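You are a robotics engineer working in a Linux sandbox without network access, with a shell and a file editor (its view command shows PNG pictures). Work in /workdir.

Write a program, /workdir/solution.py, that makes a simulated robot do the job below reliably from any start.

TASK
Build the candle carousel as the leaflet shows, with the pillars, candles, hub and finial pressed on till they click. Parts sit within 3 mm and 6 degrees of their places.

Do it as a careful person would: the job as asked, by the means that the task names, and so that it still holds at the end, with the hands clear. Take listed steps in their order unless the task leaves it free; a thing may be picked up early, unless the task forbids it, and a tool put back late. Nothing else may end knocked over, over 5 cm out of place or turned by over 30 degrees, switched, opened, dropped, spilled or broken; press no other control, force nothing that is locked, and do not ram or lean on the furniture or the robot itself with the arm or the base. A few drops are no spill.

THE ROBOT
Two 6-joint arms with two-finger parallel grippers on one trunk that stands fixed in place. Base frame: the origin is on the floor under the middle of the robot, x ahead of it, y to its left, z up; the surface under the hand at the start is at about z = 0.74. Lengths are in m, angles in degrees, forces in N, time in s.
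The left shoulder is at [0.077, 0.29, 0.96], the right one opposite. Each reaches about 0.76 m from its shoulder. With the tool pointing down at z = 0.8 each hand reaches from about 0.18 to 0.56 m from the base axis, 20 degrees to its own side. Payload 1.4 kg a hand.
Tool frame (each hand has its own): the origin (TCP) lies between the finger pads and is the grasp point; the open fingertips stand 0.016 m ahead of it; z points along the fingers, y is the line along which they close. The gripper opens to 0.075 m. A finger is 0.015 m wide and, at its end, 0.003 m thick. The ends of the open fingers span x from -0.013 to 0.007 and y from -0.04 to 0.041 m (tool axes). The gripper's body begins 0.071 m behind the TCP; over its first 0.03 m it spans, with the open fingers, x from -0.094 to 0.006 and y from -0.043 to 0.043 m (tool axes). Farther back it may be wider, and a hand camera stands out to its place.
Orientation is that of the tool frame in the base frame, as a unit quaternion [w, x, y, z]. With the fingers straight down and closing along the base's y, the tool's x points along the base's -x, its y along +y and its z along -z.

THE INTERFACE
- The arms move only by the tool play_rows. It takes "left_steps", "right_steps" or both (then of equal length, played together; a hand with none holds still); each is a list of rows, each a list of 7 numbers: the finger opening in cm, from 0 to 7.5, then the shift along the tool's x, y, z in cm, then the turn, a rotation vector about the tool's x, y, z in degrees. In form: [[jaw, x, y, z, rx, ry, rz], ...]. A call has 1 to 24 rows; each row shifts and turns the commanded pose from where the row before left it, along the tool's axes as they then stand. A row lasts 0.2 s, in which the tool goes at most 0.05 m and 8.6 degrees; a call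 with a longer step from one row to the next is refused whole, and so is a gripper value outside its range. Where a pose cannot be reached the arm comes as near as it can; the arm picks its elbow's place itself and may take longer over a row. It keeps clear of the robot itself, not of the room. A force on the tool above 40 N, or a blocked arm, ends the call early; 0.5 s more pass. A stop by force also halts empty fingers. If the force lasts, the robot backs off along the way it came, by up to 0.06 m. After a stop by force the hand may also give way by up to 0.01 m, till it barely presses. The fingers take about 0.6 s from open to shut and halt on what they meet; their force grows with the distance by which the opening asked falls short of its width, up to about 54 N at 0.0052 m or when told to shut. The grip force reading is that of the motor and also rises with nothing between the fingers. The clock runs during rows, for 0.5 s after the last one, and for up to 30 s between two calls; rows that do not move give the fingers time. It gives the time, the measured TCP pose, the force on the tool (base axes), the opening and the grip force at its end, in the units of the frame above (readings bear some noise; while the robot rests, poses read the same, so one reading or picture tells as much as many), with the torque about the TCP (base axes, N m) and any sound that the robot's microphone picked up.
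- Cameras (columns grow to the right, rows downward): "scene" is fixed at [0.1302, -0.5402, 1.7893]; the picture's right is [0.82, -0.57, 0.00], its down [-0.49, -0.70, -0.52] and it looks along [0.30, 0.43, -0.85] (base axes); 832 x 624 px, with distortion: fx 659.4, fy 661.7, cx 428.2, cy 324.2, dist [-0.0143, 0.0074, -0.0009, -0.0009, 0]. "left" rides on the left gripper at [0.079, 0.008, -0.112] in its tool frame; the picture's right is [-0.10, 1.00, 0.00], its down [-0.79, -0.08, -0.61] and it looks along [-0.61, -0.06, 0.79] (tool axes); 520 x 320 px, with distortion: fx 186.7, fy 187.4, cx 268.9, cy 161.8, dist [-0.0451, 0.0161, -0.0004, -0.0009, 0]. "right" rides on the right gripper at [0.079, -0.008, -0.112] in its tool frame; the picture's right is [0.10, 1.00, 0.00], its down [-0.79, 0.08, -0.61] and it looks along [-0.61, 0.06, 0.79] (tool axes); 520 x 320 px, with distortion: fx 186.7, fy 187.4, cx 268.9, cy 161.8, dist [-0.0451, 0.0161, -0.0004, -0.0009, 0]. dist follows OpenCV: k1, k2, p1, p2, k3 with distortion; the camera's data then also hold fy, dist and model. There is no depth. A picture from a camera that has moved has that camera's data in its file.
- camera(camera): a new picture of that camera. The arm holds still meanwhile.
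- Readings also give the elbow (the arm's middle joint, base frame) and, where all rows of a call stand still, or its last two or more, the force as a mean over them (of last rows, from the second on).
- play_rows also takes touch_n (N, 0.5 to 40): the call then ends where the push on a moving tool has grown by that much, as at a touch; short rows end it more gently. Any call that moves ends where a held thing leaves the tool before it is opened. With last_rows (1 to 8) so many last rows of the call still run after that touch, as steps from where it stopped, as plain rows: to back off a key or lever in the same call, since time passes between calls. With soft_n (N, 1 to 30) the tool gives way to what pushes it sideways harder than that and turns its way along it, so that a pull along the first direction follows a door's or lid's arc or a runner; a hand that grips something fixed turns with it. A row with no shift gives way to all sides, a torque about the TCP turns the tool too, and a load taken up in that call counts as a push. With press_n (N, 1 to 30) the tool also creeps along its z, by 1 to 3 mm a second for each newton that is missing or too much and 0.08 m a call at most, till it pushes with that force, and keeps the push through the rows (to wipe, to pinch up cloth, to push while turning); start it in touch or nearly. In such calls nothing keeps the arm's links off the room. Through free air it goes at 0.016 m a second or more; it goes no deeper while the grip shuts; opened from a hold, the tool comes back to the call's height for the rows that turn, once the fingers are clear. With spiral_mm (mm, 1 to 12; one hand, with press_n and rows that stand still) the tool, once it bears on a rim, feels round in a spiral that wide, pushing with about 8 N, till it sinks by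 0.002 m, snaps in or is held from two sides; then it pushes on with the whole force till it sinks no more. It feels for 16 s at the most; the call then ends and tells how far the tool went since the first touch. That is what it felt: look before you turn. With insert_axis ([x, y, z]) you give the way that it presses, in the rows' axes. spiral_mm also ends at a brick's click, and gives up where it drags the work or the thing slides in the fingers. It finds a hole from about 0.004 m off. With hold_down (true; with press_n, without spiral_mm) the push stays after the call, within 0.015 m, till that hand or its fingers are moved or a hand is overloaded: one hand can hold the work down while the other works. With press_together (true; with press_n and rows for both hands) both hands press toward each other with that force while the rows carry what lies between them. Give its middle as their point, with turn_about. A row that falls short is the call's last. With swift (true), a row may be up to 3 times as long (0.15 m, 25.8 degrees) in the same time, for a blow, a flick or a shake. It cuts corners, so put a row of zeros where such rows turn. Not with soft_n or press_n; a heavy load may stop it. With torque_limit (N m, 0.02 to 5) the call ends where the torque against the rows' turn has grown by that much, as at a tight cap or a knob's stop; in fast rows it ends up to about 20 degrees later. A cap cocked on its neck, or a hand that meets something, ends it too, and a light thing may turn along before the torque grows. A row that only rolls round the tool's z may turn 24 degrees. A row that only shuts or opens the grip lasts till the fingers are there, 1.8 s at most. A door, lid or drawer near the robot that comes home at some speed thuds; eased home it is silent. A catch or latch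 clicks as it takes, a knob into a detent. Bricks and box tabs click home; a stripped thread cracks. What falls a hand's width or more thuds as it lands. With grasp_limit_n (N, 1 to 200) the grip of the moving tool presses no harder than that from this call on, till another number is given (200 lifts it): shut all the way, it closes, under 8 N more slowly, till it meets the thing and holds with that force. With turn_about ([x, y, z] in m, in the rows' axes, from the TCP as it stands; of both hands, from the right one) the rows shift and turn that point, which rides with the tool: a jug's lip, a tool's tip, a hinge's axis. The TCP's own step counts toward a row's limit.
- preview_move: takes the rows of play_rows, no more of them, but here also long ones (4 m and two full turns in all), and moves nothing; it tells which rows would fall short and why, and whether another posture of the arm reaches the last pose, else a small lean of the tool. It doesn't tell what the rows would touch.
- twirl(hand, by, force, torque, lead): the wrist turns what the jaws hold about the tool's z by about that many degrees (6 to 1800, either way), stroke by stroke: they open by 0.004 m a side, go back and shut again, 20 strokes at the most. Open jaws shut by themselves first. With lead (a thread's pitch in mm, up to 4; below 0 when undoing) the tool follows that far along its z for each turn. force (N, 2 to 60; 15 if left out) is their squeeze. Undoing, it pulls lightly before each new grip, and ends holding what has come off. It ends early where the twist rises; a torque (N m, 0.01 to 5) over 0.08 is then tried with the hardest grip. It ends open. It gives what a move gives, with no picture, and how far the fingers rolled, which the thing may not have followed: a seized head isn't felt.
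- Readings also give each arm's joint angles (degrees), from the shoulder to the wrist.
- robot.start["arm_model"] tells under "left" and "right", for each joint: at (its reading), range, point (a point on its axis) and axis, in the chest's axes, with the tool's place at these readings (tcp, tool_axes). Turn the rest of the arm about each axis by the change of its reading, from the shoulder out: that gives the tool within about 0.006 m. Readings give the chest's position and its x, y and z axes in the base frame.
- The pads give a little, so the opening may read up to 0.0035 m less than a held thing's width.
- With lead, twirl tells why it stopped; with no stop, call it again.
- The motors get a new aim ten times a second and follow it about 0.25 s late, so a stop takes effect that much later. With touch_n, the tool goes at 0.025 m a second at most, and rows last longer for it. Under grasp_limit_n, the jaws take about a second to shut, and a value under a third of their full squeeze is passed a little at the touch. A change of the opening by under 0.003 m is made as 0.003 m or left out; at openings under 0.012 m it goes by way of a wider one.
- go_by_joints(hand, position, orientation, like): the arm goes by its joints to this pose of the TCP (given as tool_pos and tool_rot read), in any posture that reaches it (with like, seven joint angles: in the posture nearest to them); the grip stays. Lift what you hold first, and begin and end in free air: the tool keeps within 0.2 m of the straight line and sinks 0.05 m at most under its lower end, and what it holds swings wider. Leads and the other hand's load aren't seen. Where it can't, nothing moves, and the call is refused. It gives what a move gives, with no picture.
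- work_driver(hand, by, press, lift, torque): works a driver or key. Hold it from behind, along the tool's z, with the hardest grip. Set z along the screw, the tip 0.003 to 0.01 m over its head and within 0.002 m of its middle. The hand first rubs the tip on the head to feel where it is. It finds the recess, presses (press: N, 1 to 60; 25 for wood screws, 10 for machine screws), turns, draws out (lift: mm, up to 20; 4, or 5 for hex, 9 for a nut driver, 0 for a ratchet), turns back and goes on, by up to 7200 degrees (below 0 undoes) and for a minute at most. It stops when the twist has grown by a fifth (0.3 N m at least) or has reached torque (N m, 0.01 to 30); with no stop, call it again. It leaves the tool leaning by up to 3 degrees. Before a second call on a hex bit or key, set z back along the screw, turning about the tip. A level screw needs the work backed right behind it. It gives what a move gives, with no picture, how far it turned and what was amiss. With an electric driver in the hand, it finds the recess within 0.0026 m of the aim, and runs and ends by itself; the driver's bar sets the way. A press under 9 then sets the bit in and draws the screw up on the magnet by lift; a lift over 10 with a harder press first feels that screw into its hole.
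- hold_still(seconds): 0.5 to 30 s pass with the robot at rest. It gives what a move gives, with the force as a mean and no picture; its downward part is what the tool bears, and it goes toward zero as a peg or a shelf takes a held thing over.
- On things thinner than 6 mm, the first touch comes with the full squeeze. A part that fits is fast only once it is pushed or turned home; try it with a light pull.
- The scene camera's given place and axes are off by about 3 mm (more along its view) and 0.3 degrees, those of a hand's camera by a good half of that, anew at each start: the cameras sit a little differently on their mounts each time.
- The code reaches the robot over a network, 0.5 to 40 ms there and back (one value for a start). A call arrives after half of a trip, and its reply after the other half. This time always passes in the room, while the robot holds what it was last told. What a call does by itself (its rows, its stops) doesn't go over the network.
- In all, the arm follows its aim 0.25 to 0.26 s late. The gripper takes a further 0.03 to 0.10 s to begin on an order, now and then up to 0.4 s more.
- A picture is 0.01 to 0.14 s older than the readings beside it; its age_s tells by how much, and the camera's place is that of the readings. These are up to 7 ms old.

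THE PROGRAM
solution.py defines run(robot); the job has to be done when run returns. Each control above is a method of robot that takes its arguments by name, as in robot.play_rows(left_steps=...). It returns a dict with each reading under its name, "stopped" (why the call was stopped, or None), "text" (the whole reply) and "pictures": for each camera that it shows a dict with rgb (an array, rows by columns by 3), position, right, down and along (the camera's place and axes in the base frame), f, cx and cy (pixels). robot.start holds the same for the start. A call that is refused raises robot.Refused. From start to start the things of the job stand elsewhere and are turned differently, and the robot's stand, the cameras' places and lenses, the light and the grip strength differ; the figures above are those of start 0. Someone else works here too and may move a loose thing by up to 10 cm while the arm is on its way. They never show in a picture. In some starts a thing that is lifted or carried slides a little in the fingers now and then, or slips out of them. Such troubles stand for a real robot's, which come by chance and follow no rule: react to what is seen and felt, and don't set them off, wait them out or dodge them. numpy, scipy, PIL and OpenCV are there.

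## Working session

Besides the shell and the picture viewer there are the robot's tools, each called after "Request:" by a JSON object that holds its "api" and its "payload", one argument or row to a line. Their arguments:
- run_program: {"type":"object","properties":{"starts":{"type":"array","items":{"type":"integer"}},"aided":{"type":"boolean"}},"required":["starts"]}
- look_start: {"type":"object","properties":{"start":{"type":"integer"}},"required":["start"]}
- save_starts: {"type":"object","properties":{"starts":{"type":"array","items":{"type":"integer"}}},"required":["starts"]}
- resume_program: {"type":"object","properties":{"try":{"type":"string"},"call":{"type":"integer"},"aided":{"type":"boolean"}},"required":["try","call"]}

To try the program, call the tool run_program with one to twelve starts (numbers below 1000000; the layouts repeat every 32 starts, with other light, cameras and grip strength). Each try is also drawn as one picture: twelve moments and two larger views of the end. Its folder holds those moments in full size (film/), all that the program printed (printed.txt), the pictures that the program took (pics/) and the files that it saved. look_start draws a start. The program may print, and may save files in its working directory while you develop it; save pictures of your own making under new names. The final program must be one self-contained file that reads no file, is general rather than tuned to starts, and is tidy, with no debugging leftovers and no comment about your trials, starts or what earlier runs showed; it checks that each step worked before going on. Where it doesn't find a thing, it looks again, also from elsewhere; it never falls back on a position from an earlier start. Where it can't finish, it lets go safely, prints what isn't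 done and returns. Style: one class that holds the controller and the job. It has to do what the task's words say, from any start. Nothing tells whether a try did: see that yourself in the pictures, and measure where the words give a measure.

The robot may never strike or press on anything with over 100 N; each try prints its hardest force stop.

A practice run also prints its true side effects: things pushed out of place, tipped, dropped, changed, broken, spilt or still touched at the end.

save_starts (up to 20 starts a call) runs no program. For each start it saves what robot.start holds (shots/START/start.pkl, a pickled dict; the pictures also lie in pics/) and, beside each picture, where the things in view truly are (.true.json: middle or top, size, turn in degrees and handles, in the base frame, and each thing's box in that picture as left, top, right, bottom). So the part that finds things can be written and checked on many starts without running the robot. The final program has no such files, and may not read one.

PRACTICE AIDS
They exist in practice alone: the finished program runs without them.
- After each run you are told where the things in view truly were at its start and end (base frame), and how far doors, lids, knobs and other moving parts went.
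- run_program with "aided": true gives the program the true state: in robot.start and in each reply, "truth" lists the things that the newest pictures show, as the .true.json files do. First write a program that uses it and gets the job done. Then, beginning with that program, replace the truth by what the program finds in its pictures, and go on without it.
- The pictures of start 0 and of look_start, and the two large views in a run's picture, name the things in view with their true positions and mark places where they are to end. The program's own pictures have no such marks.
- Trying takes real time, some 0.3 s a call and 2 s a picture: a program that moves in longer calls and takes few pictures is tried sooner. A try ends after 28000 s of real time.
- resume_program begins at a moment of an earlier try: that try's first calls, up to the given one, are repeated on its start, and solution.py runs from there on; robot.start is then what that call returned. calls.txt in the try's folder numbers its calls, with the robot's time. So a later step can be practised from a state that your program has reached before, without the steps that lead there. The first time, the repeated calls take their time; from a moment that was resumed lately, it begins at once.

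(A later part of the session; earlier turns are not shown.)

```bash
cd /workdir; cat src/f_control.py
```

```text
from e_body import *
# ---------------------------------------------------------------- the controller and the job

WIDE, EMPTY = 0.075, 0.003
TOUCHING = np.array([20, 20, 7.5])     # force readings that the joints' friction does not explain
MOST_LEAD = 0.228                    # of the command over the tool, beyond which the arm counts as blocked
POKE, REGRIP = 60 * DEG, 4.0     # the rotor's turn by one poke, and the cost of gripping anew
SURVEY = ((0.22, 0.12), (0.1, 0.1), (0.12, 0.44), (0.36, 0.42))     # from the table's near edge and to the side
KIT = {"leaflet": 1, "base": 1, "tray": 1, "rack": 1, "yoke": 1, "turntable": 1, "block": 1, "hub": 1, "pillar": 3,
       "candle": 3, "vane": 6, "tree": 3, "finial": 1}


class Trouble(Exception):
    """A step that did not work as planned."""


@dataclass(eq=False)
class Arm:
    name: str
    foot: np.ndarray
    hand: Frame                 # anchored at the reading
    camera: Frame
    fingers: list
    command: np.ndarray
    jaw: float = WIDE
    opening: float = WIDE
    joints: np.ndarray = None
    force: np.ndarray = None
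    load: Frame = None
    wish: Place = None          # where the load is to go


@dataclass(order=True)
class Sighting:
    """A pose that a picture suggests for a thing, with the share of its edges that are seen there."""
    merit: float = 0
    share: float = 0
    T: np.ndarray = field(default=None, compare=False)
    holder: Frame = field(default=None, compare=False)
    size: int = field(default=0, compare=False)
    hits: float = field(default=0, compare=False)


@dataclass
class Station:
    """A place for a part, after a turn of the rotor: by arm and grip, the cost of holding it there and the tool's pose."""
    place: Place
    turn: float
    penalty: float
    costs: np.ndarray
    tools: np.ndarray


@dataclass(eq=False)
class Move:
    """One carry of a part to a place, after a turn of the rotor, or a touch with a fingertip.

    `hold` is the tool's pose: for a carry in the part's frame, for a touch in the room.
    """
    cost: float = np.inf
    part: Frame = None
    arm: Arm = None
    grip: Grip = None
    hold: np.ndarray = None
    place: Place = None
    turn: float = 0.0

    def __lt__(self, other):
        return self.cost < other.cost


class Carousel:
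    """Finds the kit's parts, builds the carousel from them and checks each step."""

    def __init__(self, robot):
        self.robot = robot
        self.state, self.covariance, self.used = np.zeros(330), np.zeros((330, 330)), 0
        self.things, self.robot_parts, self.snaps, self.pops = [], [], 0, 0
        self.arms = [self.make_arm(name, robot.start) for name in HANDS]
        self.scene = self.track(Frame(camera_pose(robot.start["pictures"]["scene"])), spread(3, 0.3, 4))
        self.kit = [Frame(pose(), None, kind, SHAPES[kind]) for kind, count in KIT.items() for _ in range(count)]
        self.table, self.rng, self.tried = np.array([(0.35, -0.5), (0.8, 0.6)]), np.random.default_rng(0), []
        self.probe, self.fallen, self.restless, self.served, self.homes = Frame(pose()), set(), set(), set(), set()
        self.pressings, self.patience, self.setbacks, self.attempt, self.failures = {}, 15, 0, pose(), []
        self.seats = {kind: [Place(self.first(host), at, depth, force) for at in poses]
                      for kind, (host, poses, depth, force) in SEATS.items()}
        self.read(robot.start)

    def first(self, kind):
        return next(thing for thing in self.kit if thing.kind == kind)

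    def riders(self, thing):
        """The thing and the known things that move with it."""
        return [rider for rider in self.things if any(frame is thing for frame, _, _ in lineage(rider))]

    def other(self, arm):
        return self.arms[1 - self.arms.index(arm)]

    def make_arm(self, name, start):
        reading = tool_pose(start, name)
        hand = self.track(Frame(reading), ARM_SPREAD)
        hand.error[6:10] = SAG
        camera = self.track(Frame(inv(reading) @ camera_pose(start["pictures"][name]), hand), spread(1.8, 0.2))
        fingers = [Frame(pose(), hand, "finger", shape) for shape in FINGER_SHAPES]
        self.robot_parts += fingers + [Frame(pose(), hand, "palm", PALM_SHAPE)]
        foot = np.add(start["chest position"], start["arm_model"][name]["point"][0])
        return Arm(name, foot, hand, camera, fingers, reading)

    # ------------------------------------------------------------ the joint estimate

    def track(self, frame, deviations):
        """Let the frame's error start afresh at zero with these standard deviations."""
        if not len(frame.rows):
            frame.rows = np.arange(self.used, self.used + len(deviations))
            frame.error, frame.basis = self.state[self.used:self.used + len(deviations)], np.eye(6, len(deviations))
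            self.used += len(deviations)
        frame.error[:] = self.covariance[frame.rows] = self.covariance[:, frame.rows] = 0
        self.loosen(frame, deviations)
        return frame

    def loosen(self, frame, deviations):
        self.covariance[frame.rows, frame.rows] += deviations ** 2

    def assume(self, thing, T, parent, deviations, pivot=None):
        """Take the thing to have pose T and to move with that parent; it may be turned about its pivot."""
        thing.parent, thing.anchor = parent, T if parent is None else inv(parent.T) @ T
        self.track(thing, deviations)
        thing.basis[:3, 3:] = skew(thing.anchor[:3, :3] @ (thing.shape.centre if pivot is None else pivot))

    def doubt(self, frame):
        """Standard deviations of the frame's pose in its parent."""
        return np.sqrt(np.diag(frame.basis @ self.covariance[np.ix_(frame.rows, frame.rows)] @ frame.basis.T))

    def fit(self, views, wanted, free, reaches, prior=None):
        """Move the free frames till the wanted things' outlines lie on the pictures' edges.

        Returns the outlines, and the rows and information with which `learn` narrows the covariance.
        """
        rows = np.concatenate([frame.rows for frame in free])
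        prior = self.state.copy() if prior is None else prior
        spread_of, found, information = self.covariance[np.ix_(rows, rows)], [], np.zeros((len(rows), len(rows)))
        for stage, reach in enumerate(reaches):
            if stage % 2 == 0:
                found = [o for view in views for o in outlines(view, wanted, self.things + self.robot_parts, reach=reach)]
            for _ in range(2 if found else 0):
                rates, offsets, trust = edge_equations(found, free, reach)
                drift = (self.state - prior)[rows]
                offsets = offsets + rates @ drift
                for scale in (reach, 0.5 * reach, max(0.6, 0.3 * reach)):
                    weight = trust / (1 + ((offsets - rates @ drift) / scale) ** 2) ** 2 / max(1, reach / 2) ** 2
                    information = rates.T @ (rates * weight[:, None])
                    gain = np.linalg.solve(np.eye(len(rows)) + information @ spread_of, rates.T @ (weight * offsets))
                    drift = spread_of @ gain
                self.state[:] = prior + self.covariance[:, rows] @ gain
        for outline in found:
            match(outline, 1.5)
        return found, (rows, information)

    def learn(self, rows, information):
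        columns = self.covariance[:, rows]
        self.covariance -= columns @ np.linalg.solve(np.eye(len(rows)) + information @ columns[rows],
                                                     information) @ columns.T
        self.covariance = (self.covariance + self.covariance.T) / 2

    # ------------------------------------------------------------ moving

    def read(self, reply):
        """Take over the readings of both arms."""
        for arm in self.arms:
            joints = np.delete(reply[arm.name + "_joint angles"], 2) * DEG
            if arm.joints is not None:
                rows, kept = arm.hand.rows[-6:], math.exp(-np.linalg.norm(joints - arm.joints) / (25 * DEG))
                self.state[rows] *= kept
                self.covariance[rows] *= kept
                self.covariance[:, rows] *= kept
                self.covariance[rows, rows] += (1 - kept ** 2) * SLACK ** 2
            arm.joints, arm.opening, arm.force = joints, reply[arm.name + "_opening"], reply[arm.name + "_ft_force"]
            arm.hand.anchor, arm.hand.basis = tool_pose(reply, arm.name), error_basis(arm, joints)
            for finger, sign in zip(arm.fingers, (1, -1)):
                finger.anchor = pose(sign * arm.opening / 2 * Y)

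    def play(self, arm, targets, firm=False, **options):
        """Command the tool through these poses, one row each where they are near enough.

        Tells whether the arm could follow; a stop by force is a trouble unless the move is meant to be firm.
        """
        targets = [T for start, end in zip([arm.command, *targets], targets) for T in line(start, end, 0.048)]
        for first in range(0, len(targets), 24):
            rows, command = [], arm.command
            for T in targets[first:first + 24]:
                step = inv(command) @ T
                row = np.r_[100 * arm.jaw, 100 * step[:3, 3], rotvec(step[:3, :3]) / DEG].round(2)
                command = command @ pose(row[1:4] / 100, rot(row[4:] * DEG))
                rows.append(row.tolist())
            try:
                reply = self.robot.play_rows(**{arm.name + "_steps": rows}, **options)
            except self.robot.Refused as refusal:
                raise Trouble(f"a move was refused: {refusal}") from refusal
            self.read(reply)
            heard = "".join(reply["text"].split("heard:")[1:])
            self.snaps += heard.count("snap") + heard.count("click")
            self.pops += heard.count("pop")
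            held_up = reply["stopped"] or "out of reach" in reply["text"]
            arm.command = arm.hand.anchor if held_up else command
            if arm.load and arm.opening < EMPTY:
                raise Trouble(f"the {arm.load.kind} slipped out")
            if reply["stopped"] and not firm:
                raise Trouble(f"the {arm.name} arm was stopped")
            if held_up:
                return False
        return True

    def glide(self, arm, goal, stride=0.012, **options):
        """Move the tool straight to a true pose."""
        return self.play(arm, line(arm.command, reading_for(arm, goal), stride), **options)

    def set_jaw(self, arm, jaw, **options):
        arm.jaw = min(jaw, WIDE)
        self.play(arm, [arm.command], firm=True, **options)

    def settle(self, arm, goal, across, along):
        """Creep to a true pose despite friction, unless something is in the way."""
        for _ in range(6):
            miss = gap(arm.hand.T, goal)
            if np.linalg.norm(miss[:2]) < across and abs(miss[2]) < along or (np.abs(arm.force) > TOUCHING).any():
                break
            self.play(arm, line(arm.command, nudged(arm.command, miss * (1, 1, 0.8, 0.5, 0.5, 0.5)), 0.006))

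    def rotor(self):
        """The built-in things that turn with the turntable."""
        return [thing for thing in self.riders(self.first("turntable")) if thing.seat]

    def turning(self, turn):
        """The motion of the rotor when it is turned so far."""
        axle = self.seats["turntable"][0].T
        return axle @ spin(turn) @ inv(axle)

    def solids(self, ignored=None, turn=0.0):
        """What an arm has to keep clear of, also as it would stand after a turn of the rotor."""
        rotor, motion = self.rotor() if turn else (), self.turning(turn)
        return [(TRUNK, pose())] + [(thing.shape, motion @ thing.T if thing in rotor else thing.T)
                                    for thing in self.things if thing is not ignored]

    def room(self, arm, q, balls, solids):
        """The arm's clearance from the solids and from the other arm in each of these postures."""
        other = self.other(arm)
        centres, radii = body_balls(arm, q, balls)
        theirs, their_radii = body_balls(other, other.joints[None], BULK)
        ours, our_radii = body_balls(arm, q, BULK)
        apart = np.linalg.norm(ours[:, :, None] - theirs[0], axis=-1) - our_radii[:, None] - their_radii
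        return np.minimum(clearance(centres, radii, solids), apart.min((1, 2)))

    def route(self, arm, goal):
        """A clear way to a true pose, as postures with their clearances."""
        balls = hand_balls(max(arm.jaw, arm.opening))
        balls = np.vstack([balls, load_balls(arm.load)]) if arm.load else balls
        solids, start = self.solids(arm.load), arm.hand.T
        (first, last), (_, slack) = joints_for(arm, np.array([start, goal]))
        if slack < -3 * DEG:
            raise Trouble(f"out of the {arm.name} arm's reach")
        ends = self.room(arm, np.array([first, last]), balls, solids)
        for batch, plans in enumerate(via_postures(arm, start, goal, self.rng)):
            paths = [posture_path(arm, [first, *vias, last]) for vias in plans]
            rooms = np.split(self.room(arm, np.vstack([q for q, _ in paths]), balls, solids),
                             np.cumsum([len(q) for q, _ in paths])[:-1])
            options = []
            for (q, travelled), room in zip(paths, rooms):
                away = np.maximum(np.array([travelled, travelled[-1] - travelled]) - 0.06, 0)
                needed = np.minimum((np.minimum(ends - 2 * MM, 0.8 * ends)[:, None] + 0.15 * away).min(0), (14 - batch) * MM)
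                if (room >= needed).all():
                    options.append(((np.diff(travelled) / stride_for(room[1:])).sum(), q, travelled, room))
            if options:
                return min(options, key=lambda option: option[0])[1:]
        raise Trouble(f"no clear way for the {arm.name} arm")

    def travel(self, arm, goal):
        """Move to a true pose around whatever stands in the way, slowly where there is little room."""
        for _ in range(3):
            q, travelled, room = self.route(arm, goal)
            stride = np.minimum(stride_for(room), 0.012 + 0.4 * np.minimum(travelled, travelled[-1] - travelled))
            clock = np.r_[0, np.cumsum(np.diff(travelled) / np.minimum(stride[1:], stride[:-1]))]
            ticks = np.linspace(0, clock[-1], math.ceil(clock[-1] + 0.01) + 1)[1:]
            q = np.stack([np.interp(ticks, clock, column) for column in q.T], 1)
            if self.play(arm, list(reading_for(arm, linkage(arm, q)[2]))):
                arm.command = nudged(arm.command, gap(arm.command, arm.hand.anchor) * (0.3, 0.3, 0.45, 0.3, 0.3, 0.3))
                return
            if np.linalg.norm(gap(arm.hand.T, goal) * (1, 1, 1, 0.1, 0.1, 0.1)) < 15 * MM:
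                return
        raise Trouble(f"the {arm.name} arm falls short")

    def park(self, arm):
        if np.abs(arm.joints - PARKED).max() > 10 * DEG:
            self.travel(arm, linkage(arm, PARKED)[2])

    # ------------------------------------------------------------ looking

    def picture(self, arm=None):
        name = arm.name if arm else "scene"
        return make_view(self.robot.camera(camera=name)["pictures"][name], arm.camera if arm else self.scene)

    def look(self, arm=None):
        return self.align(self.picture(arm))

    def align(self, view):
        """Bring the estimate into line with a picture."""
        arm, prior = next((arm for arm in self.arms if arm.camera is view.camera), None), self.state.copy()
        wanted = self.things + (arm.fingers if arm and not arm.load else [])
        free = list({frame: 0 for end in wanted + [view.camera] for frame, _, _ in lineage(end) if len(frame.rows)})
        for thing in self.things:
            self.loosen(thing, spread(0.1, 0.05, 0.03))
        unsure = self.doubt(arm.hand)[3:].max() / DEG if arm else 0
        if unsure > 0.6:
            fixed = [thing for thing in wanted if thing.parent is not arm.hand]
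            turn = best_turn(view, outlines(view, fixed, self.things + self.robot_parts, 6, 8), min(6, 2.5 * unsure))
            nudge = gap(arm.hand.T, view.T @ pose(R=rot(turn)) @ inv(arm.camera.local))
            pull = self.covariance[:, arm.hand.rows] @ arm.hand.basis.T
            self.state += pull @ np.linalg.solve(arm.hand.basis @ pull[arm.hand.rows], nudge)
        found, evidence = self.fit([view], wanted, free, (6, 4, 3, 2, 1.5) if unsure > 0.6 else (4, 3, 2, 1.5), prior)
        self.learn(*evidence)
        view.cache["found"] = found
        return view

    def pick(self, view, thing, anchors, bias=0, marks=None):
        """Give a thing the anchor at which a picture shows most edges of the marks, by default of all that it bears."""
        merits = []
        for thing.anchor in anchors:
            found = outlines(view, marks or self.riders(thing), self.things + self.robot_parts)
            for outline in found:
                match(outline, 2)
            merits.append(sum((o.trust * np.exp(-(o.offsets / 2.5) ** 2) - 0.3).sum() for o in found))
        merits[0] += bias
        thing.anchor = anchors[np.argmax(merits)]
        self.note("pick", thing.kind, gap(anchors[0], thing.anchor) / np.repeat([MM, DEG], 3), bias, int(max(merits) - merits[0]), int(max(merits) - np.median(merits)))

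    def find_spin(self, view, thing, most, bias=0, marks=None):
        """Spin a thing by the angle up to `most` that fits a picture best."""
        self.pick(view, thing, thing.anchor @ spin(np.r_[0, np.arange(-most, most + 0.01, 3 * DEG)]), bias, marks)
        self.loosen(thing, spread(0, 0, 0, 3))
```

```bash
cd /workdir; cat src/h_plan.py src/e2_grips.py
```

```text
    # ------------------------------------------------------------ choosing grips and places

    def rate(self, arm, tools, jaw, solids, place=None, own=(), ease=0):
        """The cost of each tool pose (for a part at some place), come to from above or behind; infinite if impossible.

        Setbacks narrow the margins, and so does `ease`, for a pose that was rated before and has only changed a little.
        """
        ease += min(self.setbacks, 4) / 6
        least_slack, least_room = max(2 - 2 * ease, -0.5) * DEG, (0.5 - 1.5 * ease) * MM
        rise, fussiness = (HOVER, 0) if place is None else (self.rise(place), (place.depth > 0) + place.clicks)
        costs, flat = np.full(tools.shape[:-2], np.inf), tools.reshape(-1, 4, 4)
        lowest = (flat[:, 2, :3] @ HAND_BALLS[:, :3].T + flat[:, 2, 3:] - HAND_BALLS[:, 3]).min(1)
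        chosen = np.flatnonzero((lowest > TABLE_Z) & (joints_for(arm, flat)[1] > -4 * DEG))
        if len(chosen):
            both = np.stack([flat[chosen], backed(flat[chosen]), raised(flat[chosen], rise)])
            slack = joints_for(arm, reading_for(arm, both))[1].min(0)
            chosen, both, slack = chosen[slack > least_slack], both[:, slack > least_slack], slack[slack > least_slack]
        if len(chosen):
            q, balls = joints_for(arm, both)[0], hand_balls(jaw)
            centres, radii = body_balls(arm, q[0], balls)
            room, roofed = clearance(centres, radii, solids + list(own), 0.5), np.zeros(len(chosen))
            for postures in q[1:]:
                clear = room > least_room
                room[clear] = np.minimum(room[clear], clearance(*body_balls(arm, postures[clear], balls), solids, 0.5))
            for back in (10 * MM, 22 * MM):
                clear = room > least_room
                withdrawn = centres[clear] - back * both[0, clear, None, :3, 2]
                room[clear] = np.minimum(room[clear], clearance(withdrawn, radii, solids + list(own), 0.5))
            roofed[room > least_room] = clearance(centres[room > least_room] + 0.11 * Z, radii, solids) < 0
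            wrist = np.abs(q[0, :, 4] - math.pi / 2) / (70 * DEG)
            cost = 2 * np.exp(-slack / (6 * DEG)) + 3 * np.exp(-room / (3 * MM)) + 2 * wrist ** 4 + 2 * roofed
            cost += fussiness * np.maximum(softness(arm, q[0]) / MM - 6, 0) / 3.5
            for failure in self.failures:
                apart = (both[0] - failure)[:, :3]
                cost += 3 * ((np.linalg.norm(apart[..., 3], axis=1) < 15 * MM) & (np.linalg.norm(apart, axis=(1, 2)) < 0.35))
            costs.reshape(-1)[chosen] = np.where(room > least_room, cost, np.inf)
        return costs

    def rise(self, place):
        """From how far above a part comes down to a place."""
        return HOVER + place.depth + ROD_OVER_PEGS * (place in self.seats["yoke"])

    def station(self, part, place, penalty=0.0, turn=0.0, wanted=None, solids=None):
        """Rate the wanted grips (by arm) on a part at a place, with the rotor turned so far."""
        holds = np.array([grip.hold for grip in GRIPS[part.kind]])
        wanted = np.ones((len(self.arms), len(holds)), bool) if wanted is None else wanted
        wanted = wanted & [place.host is None or not grip.askew for grip in GRIPS[part.kind]]
        T, solids = self.turning(turn) @ place.T, solids or self.solids(part, turn)
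        tools = (T @ spin(KEYED.get(part.kind, ALL_ROUND)))[:, None] @ holds
        costs = np.full((len(self.arms), *tools.shape[:2]), np.inf)
        for arm, cost, chosen in zip(self.arms, costs, wanted):
            cost[:, chosen] = self.rate(arm, tools[:, chosen], JAWS[part.kind], solids, place, [(part.shape, T)])
        return Station(place, turn, penalty, costs.min(1), tools[costs.argmin(1), np.arange(len(holds))])

    def grip_cost(self, part, T, solids):
        """The cost of the best grip on a part in this pose among these solids."""
        return (self.station(part, Place(None, T), solids=solids).costs + grip_table(part.kind)[0]).min()

    def spot(self, part):
        """The place at which a part is now."""
        return Place(part.parent, part.local)

    def vacant(self, kind):
        return [seat for seat in self.seats.get(kind, []) if all(thing.seat is not seat for thing in self.things)]

    def goals(self, kind):
        """The seats that may be filled next, with penalties and the turns of the rotor that come first."""
        seats = self.vacant(kind)
        if not any(thing.kind == POKED.get(kind) for thing in self.rotor()):
            furthest = max(seat.T[0, 3] for seat in seats)
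            return [(seat, 30 * (furthest - seat.T[0, 3]) * (kind not in POKED), 0.0) for seat in seats]
        goals = []
        for yaw in ALL_ROUND if kind != "finial" else ALL_ROUND[:4] - 15 * DEG:
            turn, seat = min(((wrap(yaw - yaw_of(seat.at)), seat) for seat in seats), key=lambda pair: abs(pair[0]))
            pokes = math.ceil(abs(turn) / POKE - 0.01)
            goals.append((seat, 1.2 * pokes, turn * (pokes > 0)))
        return goals

    def stops(self, part, count):
        """Places, with penalties, where a part can be set down to be gripped anew."""
        sockets = [Place(holder, at, SOCKET_DEPTHS[part.kind]) for name, at in SOCKETS.get(part.kind, [])
                   for holder in self.things if holder.kind == name
                   if part.kind != "pillar" or (part.kind, round(at[0, 3], 2)) in self.homes]
        stops = [(place, REGRIP + (7 if part.kind == "vane" else 1)) for place in sockets
                 if self.gaps(part, raised(place.T, place.depth + 5 * MM)).min() > 2 * MM]
        rng, edge = np.random.default_rng(0), self.table[0, 0]
        for x, y, yaw in rng.uniform((edge + 0.03, -0.45, -math.pi), (0.62, 0.55, math.pi), (12 * count, 3)):
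            *angles, penalty = STANDS[part.kind][rng.integers(len(STANDS[part.kind]))]
            T = pose((x, y, 0), about(Z, yaw)) @ resting(part.kind, *angles)
            if (len(stops) < count and apply(T, part.shape.edge_points)[:, 0].min() > edge + 0.02
                    and self.gaps(part, T).min() > 20 * MM):
                stops.append((Place(None, T), REGRIP + penalty))
        return stops

    def drops(self, load, count):
        """Places close above the table, with penalties, where a load can be let go however it sits in the hand."""
        balls, places = hand_balls(JAWS[load.kind]), []
        for x, y, *angles in self.rng.uniform((self.table[0, 0] + 0.1, -0.4, -2, -0.3), (0.58, 0.5, 2, 1.1), (count, 4)):
            tool = pose((x, y, 0), hand_axes(*angles))
            underside = apply(tool @ load.local, load.shape.edge_points)[:, 2].min()
            lowest = min(underside, (apply(tool, balls[:, :3])[:, 2] - balls[:, 3]).min() - 3 * MM)
            T = raised(tool @ load.local, TABLE_Z - lowest)
            if self.gaps(load, T).min() > 30 * MM:
                places.append((Place(None, T), 200 * (underside - lowest)))
        return places

    def cheapest(self, part, start, stations, remaining):
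        """The best move of a part to one of the stations, given what remains to be done from each."""
        best, (extra, after) = Move(), grip_table(part.kind)
        for station, rest in zip(stations, remaining):
            costs = start.costs + extra + station.costs[:, after] + rest
            a, k = np.unravel_index(costs.argmin(), costs.shape)
            best = min(best, Move(costs[a, k], part, self.arms[a], GRIPS[part.kind][k], inv(part.T) @ start.tools[a, k],
                                  station.place, station.turn))
        return best

    def plan(self, part, count):
        """The first move of the cheapest way to seat a part, by way of at most two of so many stops."""
        start, (extra, after) = self.station(part, self.spot(part)), grip_table(part.kind)
        if np.isinf(start.costs).all():
            return Move()
        wanted = np.array([np.isin(np.arange(len(after)), after if count else after[np.isfinite(costs)])
                           for costs in start.costs])
        goals = [self.station(part, *goal, wanted) for goal in self.goals(part.kind)]
        stops, onward = [self.station(part, *stop) for stop in self.stops(part, count)] if count else [], []
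        seating = np.min([goal.costs[:, after] + goal.penalty for goal in goals], 0)
        for _ in range(2):
            onward = [(stop.costs + extra + seating).min() + stop.penalty for stop in stops]
            seating = np.min([seating] + [stop.costs[:, after] + cost for stop, cost in zip(stops, onward)], 0)
        return self.cheapest(part, start, goals + stops, [goal.penalty for goal in goals] + onward)

    def choose(self, parts):
        """The next move for one of some like parts; stops are only thought of when the direct ways are poor.

        Vanes in the tray come first, as they are gripped in a way that needs room over the hub.
        """
        move = Move()
        for count, enough in ((0, 2.5), (40, 6.5), (200, 12)):
            for k, part in enumerate(sorted(parts, key=lambda part: part.parent is None)):
                if move.cost > enough * (2 if count and k else 1):
                    plan = self.plan(part, count)
                    plan.cost -= 3 * (part.kind == "vane" and part.parent is not None and not count)
                    move = min(move, plan)
        return move

    def destination(self, arm, wish):
        """The place, and the tool's pose there, for the load as it is held: the one wished for, its like or a stop."""
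        part, solids = arm.load, self.solids(arm.load)
        spins = spin(KEYED.get(part.kind, np.arange(72) * 5 * DEG)) @ inv(part.local)
        square = part.kind != "vane" or abs(part.local[1, 1]) > math.cos(10 * DEG)
        likes = self.vacant(part.kind) if wish in self.seats[part.kind] else [wish] * (wish is not None)
        for places in (lambda: [(like, 3 * (like is not wish)) for like in likes], lambda: self.stops(part, 40),
                       lambda: self.stops(part, 200), lambda: self.drops(part, 200)):
            best = Move()
            for place, penalty in places():
                if square or place.host is None:
                    costs = self.rate(arm, place.T @ spins, arm.opening + JAW_PLAY, solids, place, ease=1) + penalty
                    best = min(best, Move(costs.min(), hold=place.T @ spins[costs.argmin()], place=place))
            if best.cost < np.inf:
                return best.place, best.hold
        raise Trouble(f"there is no place for the {part.kind}")

    def clearing(self, last_chance):
        """A move that takes a part away from where the finished carousel would keep the hands from it."""
        base = self.first("base")
        fixtures = [(TRUNK, pose())] + [(thing.shape, thing.T) for thing in self.things if thing.kind not in SEATS]
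        later = fixtures + [(OUTLINE, base.T)]
        for part in self.loose():
            if (part.kind in ("vane", "finial") and np.linalg.norm(part.T[:3, 3] - base.T[:3, 3]) < 0.3
                    and self.grip_cost(part, part.T, later) >= self.grip_cost(part, part.T, fixtures) + 2):
                stops = [self.station(part, *stop, solids=self.solids(part) + later) for stop in self.stops(part, 60)]
                move = self.cheapest(part, self.station(part, self.spot(part)), stops,
                                     [stop.penalty + (stop.costs + grip_table(part.kind)[0]).min() for stop in stops])
                if not move.part and (last_chance or part.kind == "vane"):
                    move = self.plan_pinch(part, later)
                if move.part:
                    return move
        return None

    def stroke(self, waypoints):
        """The cost, arm and tool pose with which a shut gripper's tip best follows these (point, solids) pairs."""
        options = []
        for arm in self.arms:
            costs, tools = 1 + AXES[:, 2, 2], [pose(point) @ TOUCHES for point, _ in waypoints]
            for poses, (_, solids) in zip(tools, waypoints):
                able = np.isfinite(costs)
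                costs[able] += self.rate(arm, poses[able], 0, solids) / len(waypoints)
            options.append(Move(costs.min(), arm=arm, hold=tools[0][costs.argmin()]))
        return min(options)

    def poke_point(self, thing, angle):
        """Where the fingertip is at this angle from a built-in tree or vane."""
        (radius, height, _, _), seat = POKES[thing.kind], thing.seat
        return apply(seat.host.T, polar(radius, math.atan2(seat.at[1, 3], seat.at[0, 3]) + angle, height))

    def plan_poke(self, kind, turn):
        """The best way to turn the rotor so far by pushing one of its trees or vanes along."""
        lead, best = math.copysign(POKES[kind][2], turn), Move()
        for thing in self.rotor():
            if thing.kind == kind:
                best = min(best, replace(self.stroke([(self.poke_point(thing, angle - lead), self.solids(turn=angle))
                                                      for angle in np.linspace(0, turn + 0.3 * lead, 4)]), part=thing))
        return best

    def pinches(self, part):
        """The best few ways to set open jaws astride a part on the table, with nothing else between them."""
        solids, handles, moves = self.solids(part), np.array(HANDLES[part.kind]), []
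        points = handles[:, :3] * MM
        for leaning in [np.zeros(3), *self.rng.normal(0, 4 * DEG, (8, 3))]:
            tools = pose(apply(part.T, points), rot(leaning))[:, None, None] @ PINCHES
            awry = handles[:, 3, None, None] * (tools[..., :3, 1] @ long_axis(part.kind, part.T)) ** 2 + [[0], [2]]
            for arm in self.arms:
                costs = self.rate(arm, tools, JAW_PLAY, solids) / 2 + awry + tools[..., 2, 1] ** 2
                able = np.argsort(costs, None)[:min(np.isfinite(costs).sum(), 1500)]
                for jaw in (WIDE, 0.045, 0.026):
                    totals = costs.flat[able] + 15 * (WIDE - jaw) + self.rate(
                        arm, tools.reshape(-1, 4, 4)[able], jaw, solids, own=[(part.shape, part.T)]) / 2
                    for k in np.argsort(totals)[:min(np.isfinite(totals).sum(), 4)]:
                        index = np.unravel_index(able[k], costs.shape)
                        grip = pinch(part, tools[index], points[index[0]], jaw)
                        moves.append(Move(totals[k], part, arm, grip, grip.hold))
            if moves and min(moves).cost < 5:
                break
        return sorted(moves)[:12]

    def plan_pinch(self, part, bystanders):
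        """The best way to take a part, however the jaws get it, to where it can be gripped among the bystanders."""
        moves, best = self.pinches(part) if part.parent is None else [], Move()
        stops = [stop for stop in self.stops(part, 60) if stop[0].host is None] if moves else []
        onward = np.array([penalty + self.grip_cost(part, place.T, bystanders) for place, penalty in stops])
        for move in moves if stops else ():
            poses = np.array([place.T for place, _ in stops])[:, None] @ spin(KEYED.get(part.kind, ALL_ROUND))
            costs = onward + self.rate(move.arm, poses @ move.grip.becomes.hold, JAWS[part.kind], self.solids(part), ease=1).min(1)
            best = min(best, replace(move, cost=move.cost + costs.min(), place=stops[costs.argmin()][0]))
        return best
from e_body import *
# ---------------------------------------------------------------- ways to hold the parts, and their places

PITCHES = np.arange(-130, 131, 10) * DEG
JAW_PLAY, PAD_GIVE = 14 * MM, 1.3 * MM
SQUARE = 10.3 * MM     # the widest reading of jaws that hold a vane's bar by its faces
HOVER, GENTLE = 40 * MM, 10
ROD_TOP, ROD_OVER_PEGS, YOKE_TOP = 197 * MM * Z, 45 * MM, 157 * MM
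KEYED = {kind: SYMMETRY[kind] for kind in ("vane", "yoke")}     # the other parts fit however they are spun


@dataclass(eq=False)
class Grip:
    """The tool's pose in the part's frame, the point between the pads, the part's width there, and a penalty.

    Jaws that shut a little askew on a part turn it, so that the grip becomes another. More askew they hold a
    bar by its edges, which only serves to move it about on the table. A pinch has an opening but no known width.
    """
    hold: np.ndarray
    point: np.ndarray
    width: float
    cost: float
    askew: bool = False
    becomes: "Grip" = None
    opening: float = None


def grips_at(point, width, depth, cost=0.0, heading=0.0, roll=0.0):
    """Grips at all pitches on a point (mm) that lies `depth` ahead of the TCP."""
    point = np.array(point) * MM
    holds = pose(point, about(X, roll) @ hand_axes(heading, PITCHES)) @ pose((2 * MM, 0, -depth * MM))
    return [Grip(hold, point, width * MM, cost, roll != 0) for hold in holds]


def vane_grips():
    grips = []
    for heading in (0, math.pi):
        for x, depth, cost in ((8, 9, 0), (8, 12, 0.3), (24, 9, 0.3), (24, 12, 0.6), (34, 13, 1.5)):
            square = grips_at((x, 0, 5.4), 9.8, depth, cost, heading)[6:21]
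            grips += square
            for side in (-1, 1) if depth > 9 else ():
                rolling = grips_at((x, 0, 5.4), 9.8, depth, cost + 0.8, heading, side * 15 * DEG)[6:21]
                grips += [replace(grip, becomes=other) for grip, other in zip(rolling, square)]
                grips += grips_at((x, 0, 5.4), 13.8, depth, cost + 0.8, heading, side * 30 * DEG)[6:21]
    return grips


def yoke_grips():
    grips = [grip for heading in ALL_ROUND[:8] for grip in grips_at((0, 0, 19), 27.4, 9, 0, heading)]
    grips += [grip for turn in (-90, 90) for grip in grips_at((0, 45, 7), 29.6, 11, 0.8, turn * DEG)]
    return grips + [grip for heading in ALL_ROUND for grip in grips_at((0, 73, 6), 28, 12, 3, heading)[7:20]]


GRIPS = {
    "turntable": grips_at((0, 0, 100), 14.2, 3) + grips_at((0, 0, 123), 16.2, 3, 0.1) + grips_at((0, 0, 165), 7.4, 3, 0.6),
    "tree": grips_at((0, 0, 24), 24, 7) + grips_at((0, 0, 37), 22, 7, 0.3) + grips_at((0, 0, 22), 24, 11.5, 0.6),
    "pillar": grips_at((0, 0, 85), 15.8, 3) + grips_at((0, 0, 110), 16.5, 3, 0.3) + grips_at((0, 0, 78), 16.4, 12, 1),
    "candle": grips_at((0, 0, 45), 13.8, 3) + grips_at((0, 0, 57), 13.8, 6, 0.3) + grips_at((0, 0, 45), 13.8, 13, 1),
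    "yoke": yoke_grips(),
    "hub": grips_at((0, 0, 20), 56, 7),
    "vane": vane_grips(),
    "finial": grips_at((0, 0, 21), 18.6, 7) + grips_at((0, 0, 21), 18.6, 10.5, 0.2) + grips_at((0, 0, 20), 18.6, 13, 0.8),
}
JAWS = {kind: min(max(grip.width for grip in grips if not grip.askew) + JAW_PLAY, 0.075) for kind, grips in GRIPS.items()}


@functools.cache
def grip_table(kind):
    """For each grip on a kind of part: its penalty, and the index of the grip that it becomes."""
    index = {grip: k for k, grip in enumerate(GRIPS[kind])}
    return np.array([grip.cost for grip in index]), np.array([index[grip.becomes or grip] for grip in index])


def long_axis(kind, T):
    return T[:3, 0 if kind == "vane" else 2]


def pinch(part, tool, point, opening):
    """The grip of a tool astride a point of a part. Shutting, the jaws turn a lying part square to themselves."""
    across, hold = np.cross(Z, long_axis(part.kind, part.T)), inv(part.T) @ tool
    turn = wrap(math.atan2(tool[1, 1], tool[0, 1]) - math.atan2(across[1], across[0]), math.pi) * (across @ across > 0.5)
    turned = pose(apply(part.T, point)) @ spin(turn) @ pose(R=part.T[:3, :3]) @ pose(-point)
    return Grip(hold, point, None, 0, True, Grip(inv(turned) @ tool, point, None, 0), opening)


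def backed(tools, distance=HOVER):
    return tools @ pose(-distance * Z)


@dataclass(eq=False)
class Place:
    """A pose for a part on a host (or on the table), reached `depth` below its first touch and with some force."""
    host: Frame
    at: np.ndarray
    depth: float = 0
    force: float = 1

    @property
    def clicks(self):
        return self.force > 6

    @property
    def forces(self):
        """With which a part is pressed here, one after the other."""
        return self.force + 4 * np.arange(4 if self.clicks else int(self.force > 0))

    @property
    def T(self):
        return self.at if self.host is None else self.host.T @ self.at

    def height(self, part):
        return (inv(self.T) @ part.T)[2, 3]


def spots(places, z):
    return [pose(np.array([*place, z]) * MM) for place in places]


# In the leaflet's order: what bears each kind of part, where, how deep it goes in, and how hard it is pushed.
SEATS = {"turntable": ("base", spots([(0, 0)], 4.3), 20 * MM, 2),
         "tree": ("turntable", list(spin(THIRDS) @ spots(TREE_SPOTS[:1], 24.2)), 8.3 * MM, 1),
         "pillar": ("base", spots(PILLAR_SPOTS, 6.6), 8.8 * MM, 13),
         "candle": ("base", spots(CUP_SPOTS, 19), 12 * MM, 16),
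         "yoke": ("base", spots([(0, 0)], 147.3), 9.8 * MM, 0),
         "hub": ("turntable", spots([(0, 0)], 186.5), 11.8 * MM, 15),
         "vane": ("hub", list(spin(SIXTHS) @ spots([(18.9, 0)], 29.2)), 12 * MM, 2.5),
         "finial": ("hub", spots([(0, 0)], 29.2), 11.5 * MM, 14)}
SUNK, PROUD = 4.5 * MM, 2.2 * MM     # how deep a part is surely in its hole, and how high surely not home
TRUST = {"pillar": 0.1}     # in pressings that a part which has clicked is taken to have had; pillars come loose soonest
POKED = {"tree": "tree", "vane": "vane", "finial": "vane"}     # by what the rotor is turned for each kind of part
# In the host's frame: the radius and height at which a fingertip pokes, and its lead at the start and at the touch.
POKES = {"tree": (38 * MM, 37 * MM, 55 * DEG, 28 * DEG), "vane": (50 * MM, 27 * MM, 28 * DEG, 11 * DEG)}
# Points at which the parts can be pinched, in mm, and how much it matters there that the jaws come square.
HANDLES = {"vane": [(7, 0, 5.4, 14), (22, 0, 5.4, 4), (66, 0, 5.4, 10)], "hub": [(0, 0, 20, 4)],
           "yoke": [(*polar(73, a + 90 * DEG, 5), 4) for a in THIRDS], "turntable": [(0, 0, 100, 4), (0, 0, 170, 4)],
           "tree": [(0, 0, 15, 8), (0, 0, 30, 4), (0, 0, 45, 14)], "pillar": [(0, 0, z, 4) for z in (25, 75, 125)],
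           "candle": [(0, 0, 20, 4), (0, 0, 50, 4)], "finial": [(0, 0, 7, 12), (0, 0, 20, 5)]}
OUTLINE = make_shape(lathe([(0, 115), (92, 106), (92, 88), (172, 88), (172, 28), (214, 28), (214, 130), (240, 130)], DARK), [], 20)
SOCKET_DEPTHS = {"pillar": 8.5 * MM, "tree": 8.6 * MM, "candle": 13 * MM, "turntable": 23 * MM, "vane": 12 * MM}
# Roll and pitch in which a part can be set down on the table, with a penalty.
STANDS = {"turntable": [(0, 25, 3)], "tree": [(0, 97.5, 1)], "pillar": [(0, 90, 3)], "candle": [(0, 0, 1), (0, 90, 3)],
          "yoke": [(0, 0, 0)], "hub": [(0, 0, 0)], "vane": [(-30, 8, 0)], "finial": [(0, 0, 1), (0, 85, 1)]}

TIPS = {"vane": -12 * MM * Z}
SEARCH = [polar(1.1 * MM * math.sqrt(k), 2.4 * k) for k in (0, 0, *range(2, 18))]
IN_HAND = np.array([1 * MM, 0.4 * MM, 1 * MM, 1 * DEG, 2.5 * DEG, 1 * DEG])
SLIDE = np.array([9 * MM, 0, 9 * MM, 0, 20 * DEG, 0])
GUIDED = spread(0.2, 0.1, 0.1, 3)      # the turntable's play under the yoke
FIRM = spread(0.2, 0.15, 0.1, 0.3)
PLAY = {"base": spread(0.7, 0, 0, 0.4), "turntable": spread(0.2, 1.5, 0.1, 3), "tree": spread(0.3, 1.5, 0.1, 1),
        "yoke": spread(0.5, 0.3, 0.3, 0.4), "vane": spread(0.3, 1.5, 0.2, 2), "candle": spread(0.2, 0.5, 0.1, 1),
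        "finial": spread(0.2, 1, 0.1, 1)} | dict.fromkeys(("tray", "rack", "block"), spread(2, 0, 0, 1.5))

# Tool poses in which the shut fingertips' lowest point, or a point just within the pads' lower rim, lies at the origin.
AXES = (hand_axes(ALL_ROUND[:, None, None], PITCHES[9:22, None]) @ about(Z, np.arange(-3, 4) * 30 * DEG)).reshape(-1, 3, 3)
TIP_BALLS = AXES @ hand_balls(0)[hand_balls(0)[:, 2] > 14 * MM, :3].T
TOUCHES = pose(2 * MM * Z - TIP_BALLS[np.arange(len(AXES)), :, TIP_BALLS[:, 2].argmin(1)], AXES)
UPWARD = unit(AXES[:, 2] * (1, 0, 1))
PINCHES = np.array([pose(np.zeros(3), AXES) @ pose(((1.3, 0, -16) + UPWARD * (5 - depth, 0, -depth)) * MM) for depth in (7, 3.5)])
```

```bash
cd /workdir; cat lg.sh; ./lg.sh 50.25 'MOVE|TROUBLE|RELEASED|heard|FOUND|POKE|REPRESS|HELD' 0 70 210
```

```text
#!/bin/bash
# lg.sh RUN[.START] pattern [from] [count] [width]
r=${1%%.*}; s='*'; [[ $1 == *.* ]] && s=${1##*.}
f=$(ls -d /workdir/runs/$(printf %03d $r)_start$s | head -1)/log.txt
grep -n -E "$2" $f | sed 's/  */ /g; s/\[ /[/g' | tail -n +${3:-1} | head -${4:-60} | cut -c1-${5:-170}
72:[90] MOVE turntable right cost 1.5 from [455.2 -376. 740.8] to base [511.3 89.1 744.4] grip [0. 0. 123.] [0.8 0. -0.6] [0. 1. 0.]
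93:[130] RELEASED turntable 0.85/288 [-0. -0.1 -0.4] tilt 0.2
101:[130] MOVE tree right cost 1.6 from [533.6 -91.3 739.4] to turntable [479.5 76.7 768.2] grip [0. 0. 37.] [0.8 0. -0.6] [0. 1. 0.]
134:[180] RELEASED tree 0.81/78 [0. -0. 0.7] tilt 0.3
140:[180] MOVE tree left cost 1.5 from [327.8 -267. 739.6] to turntable [516.1 122.6 769.6] grip [0. 0. 37.] [0.8 0. -0.6] [0. 1. 0.]
146:[205] play l 5 at [323.7 -259.6 810.5] w 20.5 heard: thud
160:[225] RELEASED tree 0.85/80 [-0. -0. 0.5] tilt 0.1
```

```bash
cd /workdir; cat src/g_find.py
```

```text
    # ------------------------------------------------------------ finding things

    def note(self, *a): pass

    def measure_table(self, view):
        """Widen the table's known bounds to where the picture shows its top."""
        grid = np.stack(np.meshgrid(np.arange(0.1, 1.1, 0.005), np.arange(-0.8, 0.95, 0.005), TABLE_Z, indexing="ij"), -1)[:, :, 0]
        pixels = project(view, grid)
        green = (sample(SHARES[colour_codes(view), TABLE], pixels) > 0.95) & in_picture(view, pixels)
        inner = grid[green & (green.sum(0) > 20) & (green.sum(1) > 20)[:, None]][:, :2]
        self.table = np.array([np.vstack([self.table[:1], inner]).min(0), np.vstack([self.table[1:], inner]).max(0)])
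        return view

    def perches(self, kind):
        """Whether things of this kind may lie on top of others."""
        return kind in PERCHING or kind in self.fallen

    def suppose(self, thing, T, holder=None):
        """Take a loose thing to be about there: in a holder, on the bare table, or perched on something."""
        if holder is not None:
            if holder.shape is None:
                return self.assume(thing, T, holder, 2.5 * IN_HAND, apply(inv(T), holder.T[:3, 3]))
            return self.assume(thing, T, holder, spread(0.5, 2, 0.3, 5), TIPS.get(thing.kind, np.zeros(3)))
        if self.perches(thing.kind) and self.gaps(thing, T).min() < 6 * MM:
            return self.assume(thing, T, None, spread(6, 8, 5))
        self.assume(thing, T, None, spread(6, 0, 0, 8) if thing.kind in FLAT and tilt_of(T) < DEG else spread(6, 1.5, 0.5, 8))

    def gaps(self, thing, T):
        """How far points of a thing in this pose are from the other things."""
        points = apply(T, surface(thing.kind)[0])
        return np.min([np.ones(len(points))] + [
            distance(other.shape, apply(inv(other.T), points)) for other in self.things if other is not thing
            and np.linalg.norm(other.T[:3, 3] - T[:3, 3]) < 2 * (other.shape.radius + thing.shape.radius)], 0)

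    def topples(self, thing, T):
        """Whether nothing would keep a thing in this pose."""
        points = apply(T, surface(thing.kind)[0])
        borne = points[(points[:, 2] < TABLE_Z + 8 * MM) | (self.gaps(thing, T) < 8 * MM)] - apply(T, thing.shape.centre)
        return not len(borne) or (borne @ about(Z, ALL_ROUND)[:, 0].T).max(0).min() < -10 * MM

    def sight(self, canvas, T, holder, size):
        """Fit the probe to the picture from this pose on, and tell how well a patch of that size bears it out."""
        probe = self.probe
        self.suppose(probe, T, holder)
        share, count = agreement(self.fit([canvas.view], [probe], [probe], (4, 3, 2, 1.5))[0])
        (gain,), (seen,), (area,), hits = *colour_fit(canvas, probe.kind, probe.T[None]), share * count
        self.tried.append((probe.kind, share, count, gain / area, gain/max(seen,size,1), area, holder is not None, probe.T))
        middle = apply(probe.T, probe.shape.centre)[:2]
        if (middle < self.table[0] - 20 * MM).any() or middle[1] > self.table[1, 1] + 20 * MM:
            return Sighting()
        if count < 12 or gain < (0.05 * seen if holder else max(0.25 * seen, 0.2 * area)):
            return Sighting()
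        share += 0.6 * max(gain / max(area, size) - 0.45, 0)
        if holder is None:
            share *= (1 - 2 * (self.gaps(probe, probe.T) < -2.5 * MM).mean()) * (1 - 0.3 * self.topples(probe, probe.T))
        return Sighting(max(share, 0) ** 2 * gain, share, probe.T, holder, size, hits)

    def best_sighting(self, canvas, poses, holder, size):
        """The best that can be made of some guessed poses."""
        kind, best, tried = self.probe.kind, Sighting(), []
        gains, seen, areas = colour_fit(canvas, kind, np.array(poses))
        for k in np.argsort(-gains):
            if best.share > 1.05 and kind not in self.fallen or len(tried) >= 10 or gains[k] < max((0.05 if holder else 0.2) * areas[k], 0.7 * gains.max()):
                break
            if not any(alike(kind, poses[k], other) for other in tried):
                best = max(best, self.sight(canvas, poses[k], holder, size))
                tried += [poses[k], self.probe.T]
        turns = TURNS.get(kind, ()) if best.share > 0.3 else ()
        return max([best] + [self.sight(canvas, best.T @ spin(turn * DEG), holder, size) for turn in turns])

    def sightings(self, canvas, kind):
        """Things of one kind that a picture shows, in holders and lying about, as long as more turn up."""
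        self.probe.kind, self.probe.shape, fresh = kind, SHAPES[kind], True
        sockets = [([holder.T @ at], holder, 0) for name, at in SOCKETS.get(kind, []) for holder in self.things
                   if holder.kind == name]
        sockets += [([seat.T], seat.host, 0) for seat in self.vacant(kind) if seat in self.served]
        rests = RESTS[kind] + FALLS.get(kind, []) * (kind in self.fallen)
        while fresh:
            fresh, patches = False, ((guesses(canvas, kind, rests, self.perches(kind), blob, self.rng), None, len(blob))
                                     for blob in blobs(canvas, kind))
            for batches in (sockets, patches):
                least = 0.7 if kind in PERCHING else 0.6
                for sighting in sorted((self.best_sighting(canvas, *batch) for batch in batches), key=lambda s: -s.share):
                    if sighting.share > least and self.sight(canvas, sighting.T, sighting.holder, sighting.size).share > least:
                        fresh = batches is patches
                        paint(canvas, [self.probe])
                        yield sighting

    def check_built(self, view):
        """Notice when a picture shows that the rotor has spun or that a built-in part has left its seat."""
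        built = [thing for thing in self.built() if thing.parent is thing.seat.host]
        if not built or not shows(view, self.first("base"), 0.4):
            return
        rotor, hub = self.first("turntable"), self.first("hub")
        for kinds in (POKES, ("tree",) if hub.seat else ()):
            marks, before = [thing for thing in built if thing.kind in kinds], rotor.anchor
            share, count = agreement(view.cache["found"], *marks) if marks else (1, 0)
            if count > 15 and share < 0.35:
                self.jostle(rotor)
                self.find_spin(view, rotor, math.pi, 0.3 * count + 5, None if kinds is POKES else marks)
                if kinds is not POKES:
                    hub.anchor = inv(rotor.anchor) @ before @ hub.anchor
                self.align(view)
        for thing in built:
            share, count = agreement(view.cache["found"], thing)
            caged = thing.kind in ("tree", "pillar") and self.first("yoke").seat
            if count > 25 and share < 0.2 and len(self.riders(thing)) == 1 and not caged:
                others = [other for other in self.things if other is not thing] + self.robot_parts
                (gain,), _, (area,) = colour_fit(make_canvas(view, others, self.table), thing.kind, thing.T[None])
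                self.note("GONE?", thing.kind, "%.2f/%d %.2f" % (share, count, gain / area), thing.T[:3, 3] / MM)
                if gain < -0.3 * area:
                    self.lose(thing)

    def resettle(self, view, thing, sighting):
        """Take a thing, with what is built onto it, to be where it has been sighted."""
        if not alike(thing.kind, sighting.T, thing.T):
            self.restless.add(thing)
        self.suppose(thing, nearest_turn(sighting.T, thing.T, SYMMETRY.get(thing.kind)), sighting.holder)
        self.homes.add((thing.kind, round(thing.anchor[0, 3], 2)))
        self.learn(*self.fit([view], [thing], [thing], (2, 1.5))[1])
        for part in self.built() if thing.kind == "base" else ():
            self.pin(part, part.seat)
        for printed in self.loose() if thing.kind == "leaflet" else ():
            behind, beside, _ = apply(inv(thing.T), printed.T[:3, 3])
            if behind > 0.02 and abs(beside) < 0.23:
                self.things.remove(printed)

    def review(self, view, suspect=None):
        """Search a picture for what is missing, and for loose things that are suspect or do not show where they should."""
        self.check_built(view)
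        shares = {o.thing: agreement([o]) for o in view.cache.get("found", ())}
        doubted = {thing: share for thing, (share, count) in shares.items()
                   if thing in self.loose() and count >= 12 and (share < 0.6 or thing is suspect)}
        if not doubted and len(self.things) == len(self.kit):
            return
        self.things = [thing for thing in self.things if thing not in doubted]
        canvas = make_canvas(view, self.things + self.robot_parts, self.table)
        for kind in KIT:
            unsure = []
            for thing in (thing for thing in doubted if thing.kind == kind):
                (gain,), (seen,), (area,) = colour_fit(canvas, kind, thing.T[None])
                self.note("DOUBT", kind, "%.2f/%d" % shares[thing], "%.2f %.2f" % (gain / area, seen / area), thing.T[:3, 3] / MM)
                if seen < 0.3 * area and gain > -0.15 * area:
                    self.things.append(thing)
                    paint(canvas, [thing])
                elif gain > -0.15 * area:
                    unsure.append(thing)
            missing = [thing for thing in self.kit if thing.kind == kind and thing not in self.things + unsure]
            sightings = self.sightings(canvas, kind)
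            while missing + unsure and (sighting := next(sightings, None)):
                middle = apply(sighting.T, SHAPES[kind].centre)
                near = [one for one in unsure if np.linalg.norm(apply(one.T, one.shape.centre) - middle) < 30 * MM]
                for thing in (near or missing or sorted(unsure, key=doubted.get) * bool(sighting.share > 0.9))[:1]:
                    self.note("SIGHT", kind, "%.2f" % sighting.share, "was %.2f" % doubted[thing] if thing in doubted else "new", sighting.T[:3, 3] / MM, bool(sighting.holder), gap(thing.T, sighting.T)[:3] / MM if thing in doubted else "")
                    if thing in missing or sighting.share > doubted[thing] + 0.3 or not alike(kind, sighting.T, thing.T):
                        self.resettle(view, thing, sighting)
                    thing.seat = next((seat for seat in self.vacant(kind) if seat.host is sighting.holder
                                       and np.linalg.norm(gap(seat.T, thing.T)[:3]) < seat.depth - 3 * MM), None)
                    self.things.append(thing)
                    (missing if thing in missing else unsure).remove(thing)
            self.things += unsure
            paint(canvas, unsure)

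    def creeping(self):
        """Bring the estimate up to date with the fixed camera. Returns the vanes that keep moving by themselves."""
        self.review(self.look())
        if any(thing.kind == "vane" for thing in self.restless):
            self.restless.clear()
            self.read(self.robot.hold_still(seconds=6))
            self.review(self.look())
        vanes, self.restless = [part for part in self.loose() if part.kind == "vane" and part in self.restless], set()
        return vanes

    def loose(self):
        """The known things that are neither built in nor held."""
        return [thing for thing in self.things if thing.seat is None and all(thing is not arm.load for arm in self.arms)]

    def vantage(self, arm, point, distance, floor=0.0, along=Z):
        """A clear pose, with the hand above some height, from which the arm's camera sees a point, best along a line."""
        count, camera = 1500, arm.camera.local
        tools = pose(np.zeros(3), hand_axes(self.rng.uniform(-math.pi, math.pi, count), self.rng.uniform(-0.4, 1.1, count)))
        aims = tools[:, :3, :3] @ camera[:3, :3] @ unit(np.array([0, -0.35, 1]))
        lengths = distance * self.rng.uniform(0.8, 1.5, count)
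        tools[:, :3, 3] = point - lengths[:, None] * aims - tools[:, :3, :3] @ camera[:3, 3]
        q, slack = joints_for(arm, tools)
        costs = 5 * lengths - 2 * np.abs(aims @ along) + 0.5 * np.abs(q - arm.joints) @ LEVERS
        balls, solids = hand_balls(max(arm.jaw, arm.opening)), self.solids()
        screens = [(thing.shape, thing.T) for thing in self.things + self.robot_parts
                   if thing.parent is not arm.hand]
        for k in np.argsort(costs):
            if (slack[k] > 8 * DEG and apply(tools[k], balls[:, :3])[:, 2].min() > floor
                    and self.room(arm, q[k:k + 1], balls, solids)[0] > 25 * MM
                    and cast(screens, point - lengths[k] * aims[k], aims[k:k + 1])[0][0] > 0.8 * lengths[k]):
                return tools[k]
        raise Trouble(f"the {arm.name} camera cannot see there")

    def survey(self):
        """Find the kit with the fixed camera, then with the hands' cameras, which also sets the arms right."""
        self.review(self.measure_table(self.picture()))
        for arm in self.arms:
            self.park(arm)
        self.review(self.measure_table(self.look()))
        for arm in self.arms:
            for x, y in SURVEY:
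                self.travel(arm, self.vantage(arm, np.array([self.table[0, 0] + x, -SIDE[arm.name] * y, TABLE_Z]), 0.36, 0.97))
                self.review(self.look(arm))
            self.park(arm)
        for kind in KIT:
            if kind in ("leaflet", "base") or kind in SEATS:
                self.search(kind, 6 if kind != "base" else 20)

    def search(self, kind, views):
        """Look for the missing things of a kind near where they were last, and from elsewhere."""
        for count in range(views):
            missing = [thing for thing in self.kit if thing.kind == kind and thing not in self.things]
            if not missing:
                return
            point = np.r_[self.rng.uniform(self.table[0] + 0.05, np.minimum(self.table[1], 0.8) - 0.08), TABLE_Z]
            if missing[0].T[2, 3] > 0 and count % 3 != 2 and count < 9:
                point[:2] = missing[0].T[:2, 3] + self.rng.normal(0, 0.015 * count, 2)
            arm = self.arms[int(point[1] < self.rng.uniform(-0.1, 0.15))]
            self.note("SEARCH", kind, point / MM, arm.name)
            try:
                self.engage(arm, WIDE)
                self.travel(arm, self.vantage(arm, point, 0.25, 0.86 if kind in PERCHING else 0.97))
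                self.review(self.look(arm))
            except Trouble:
                self.review(self.look())
        self.setbacks += views // 5
```

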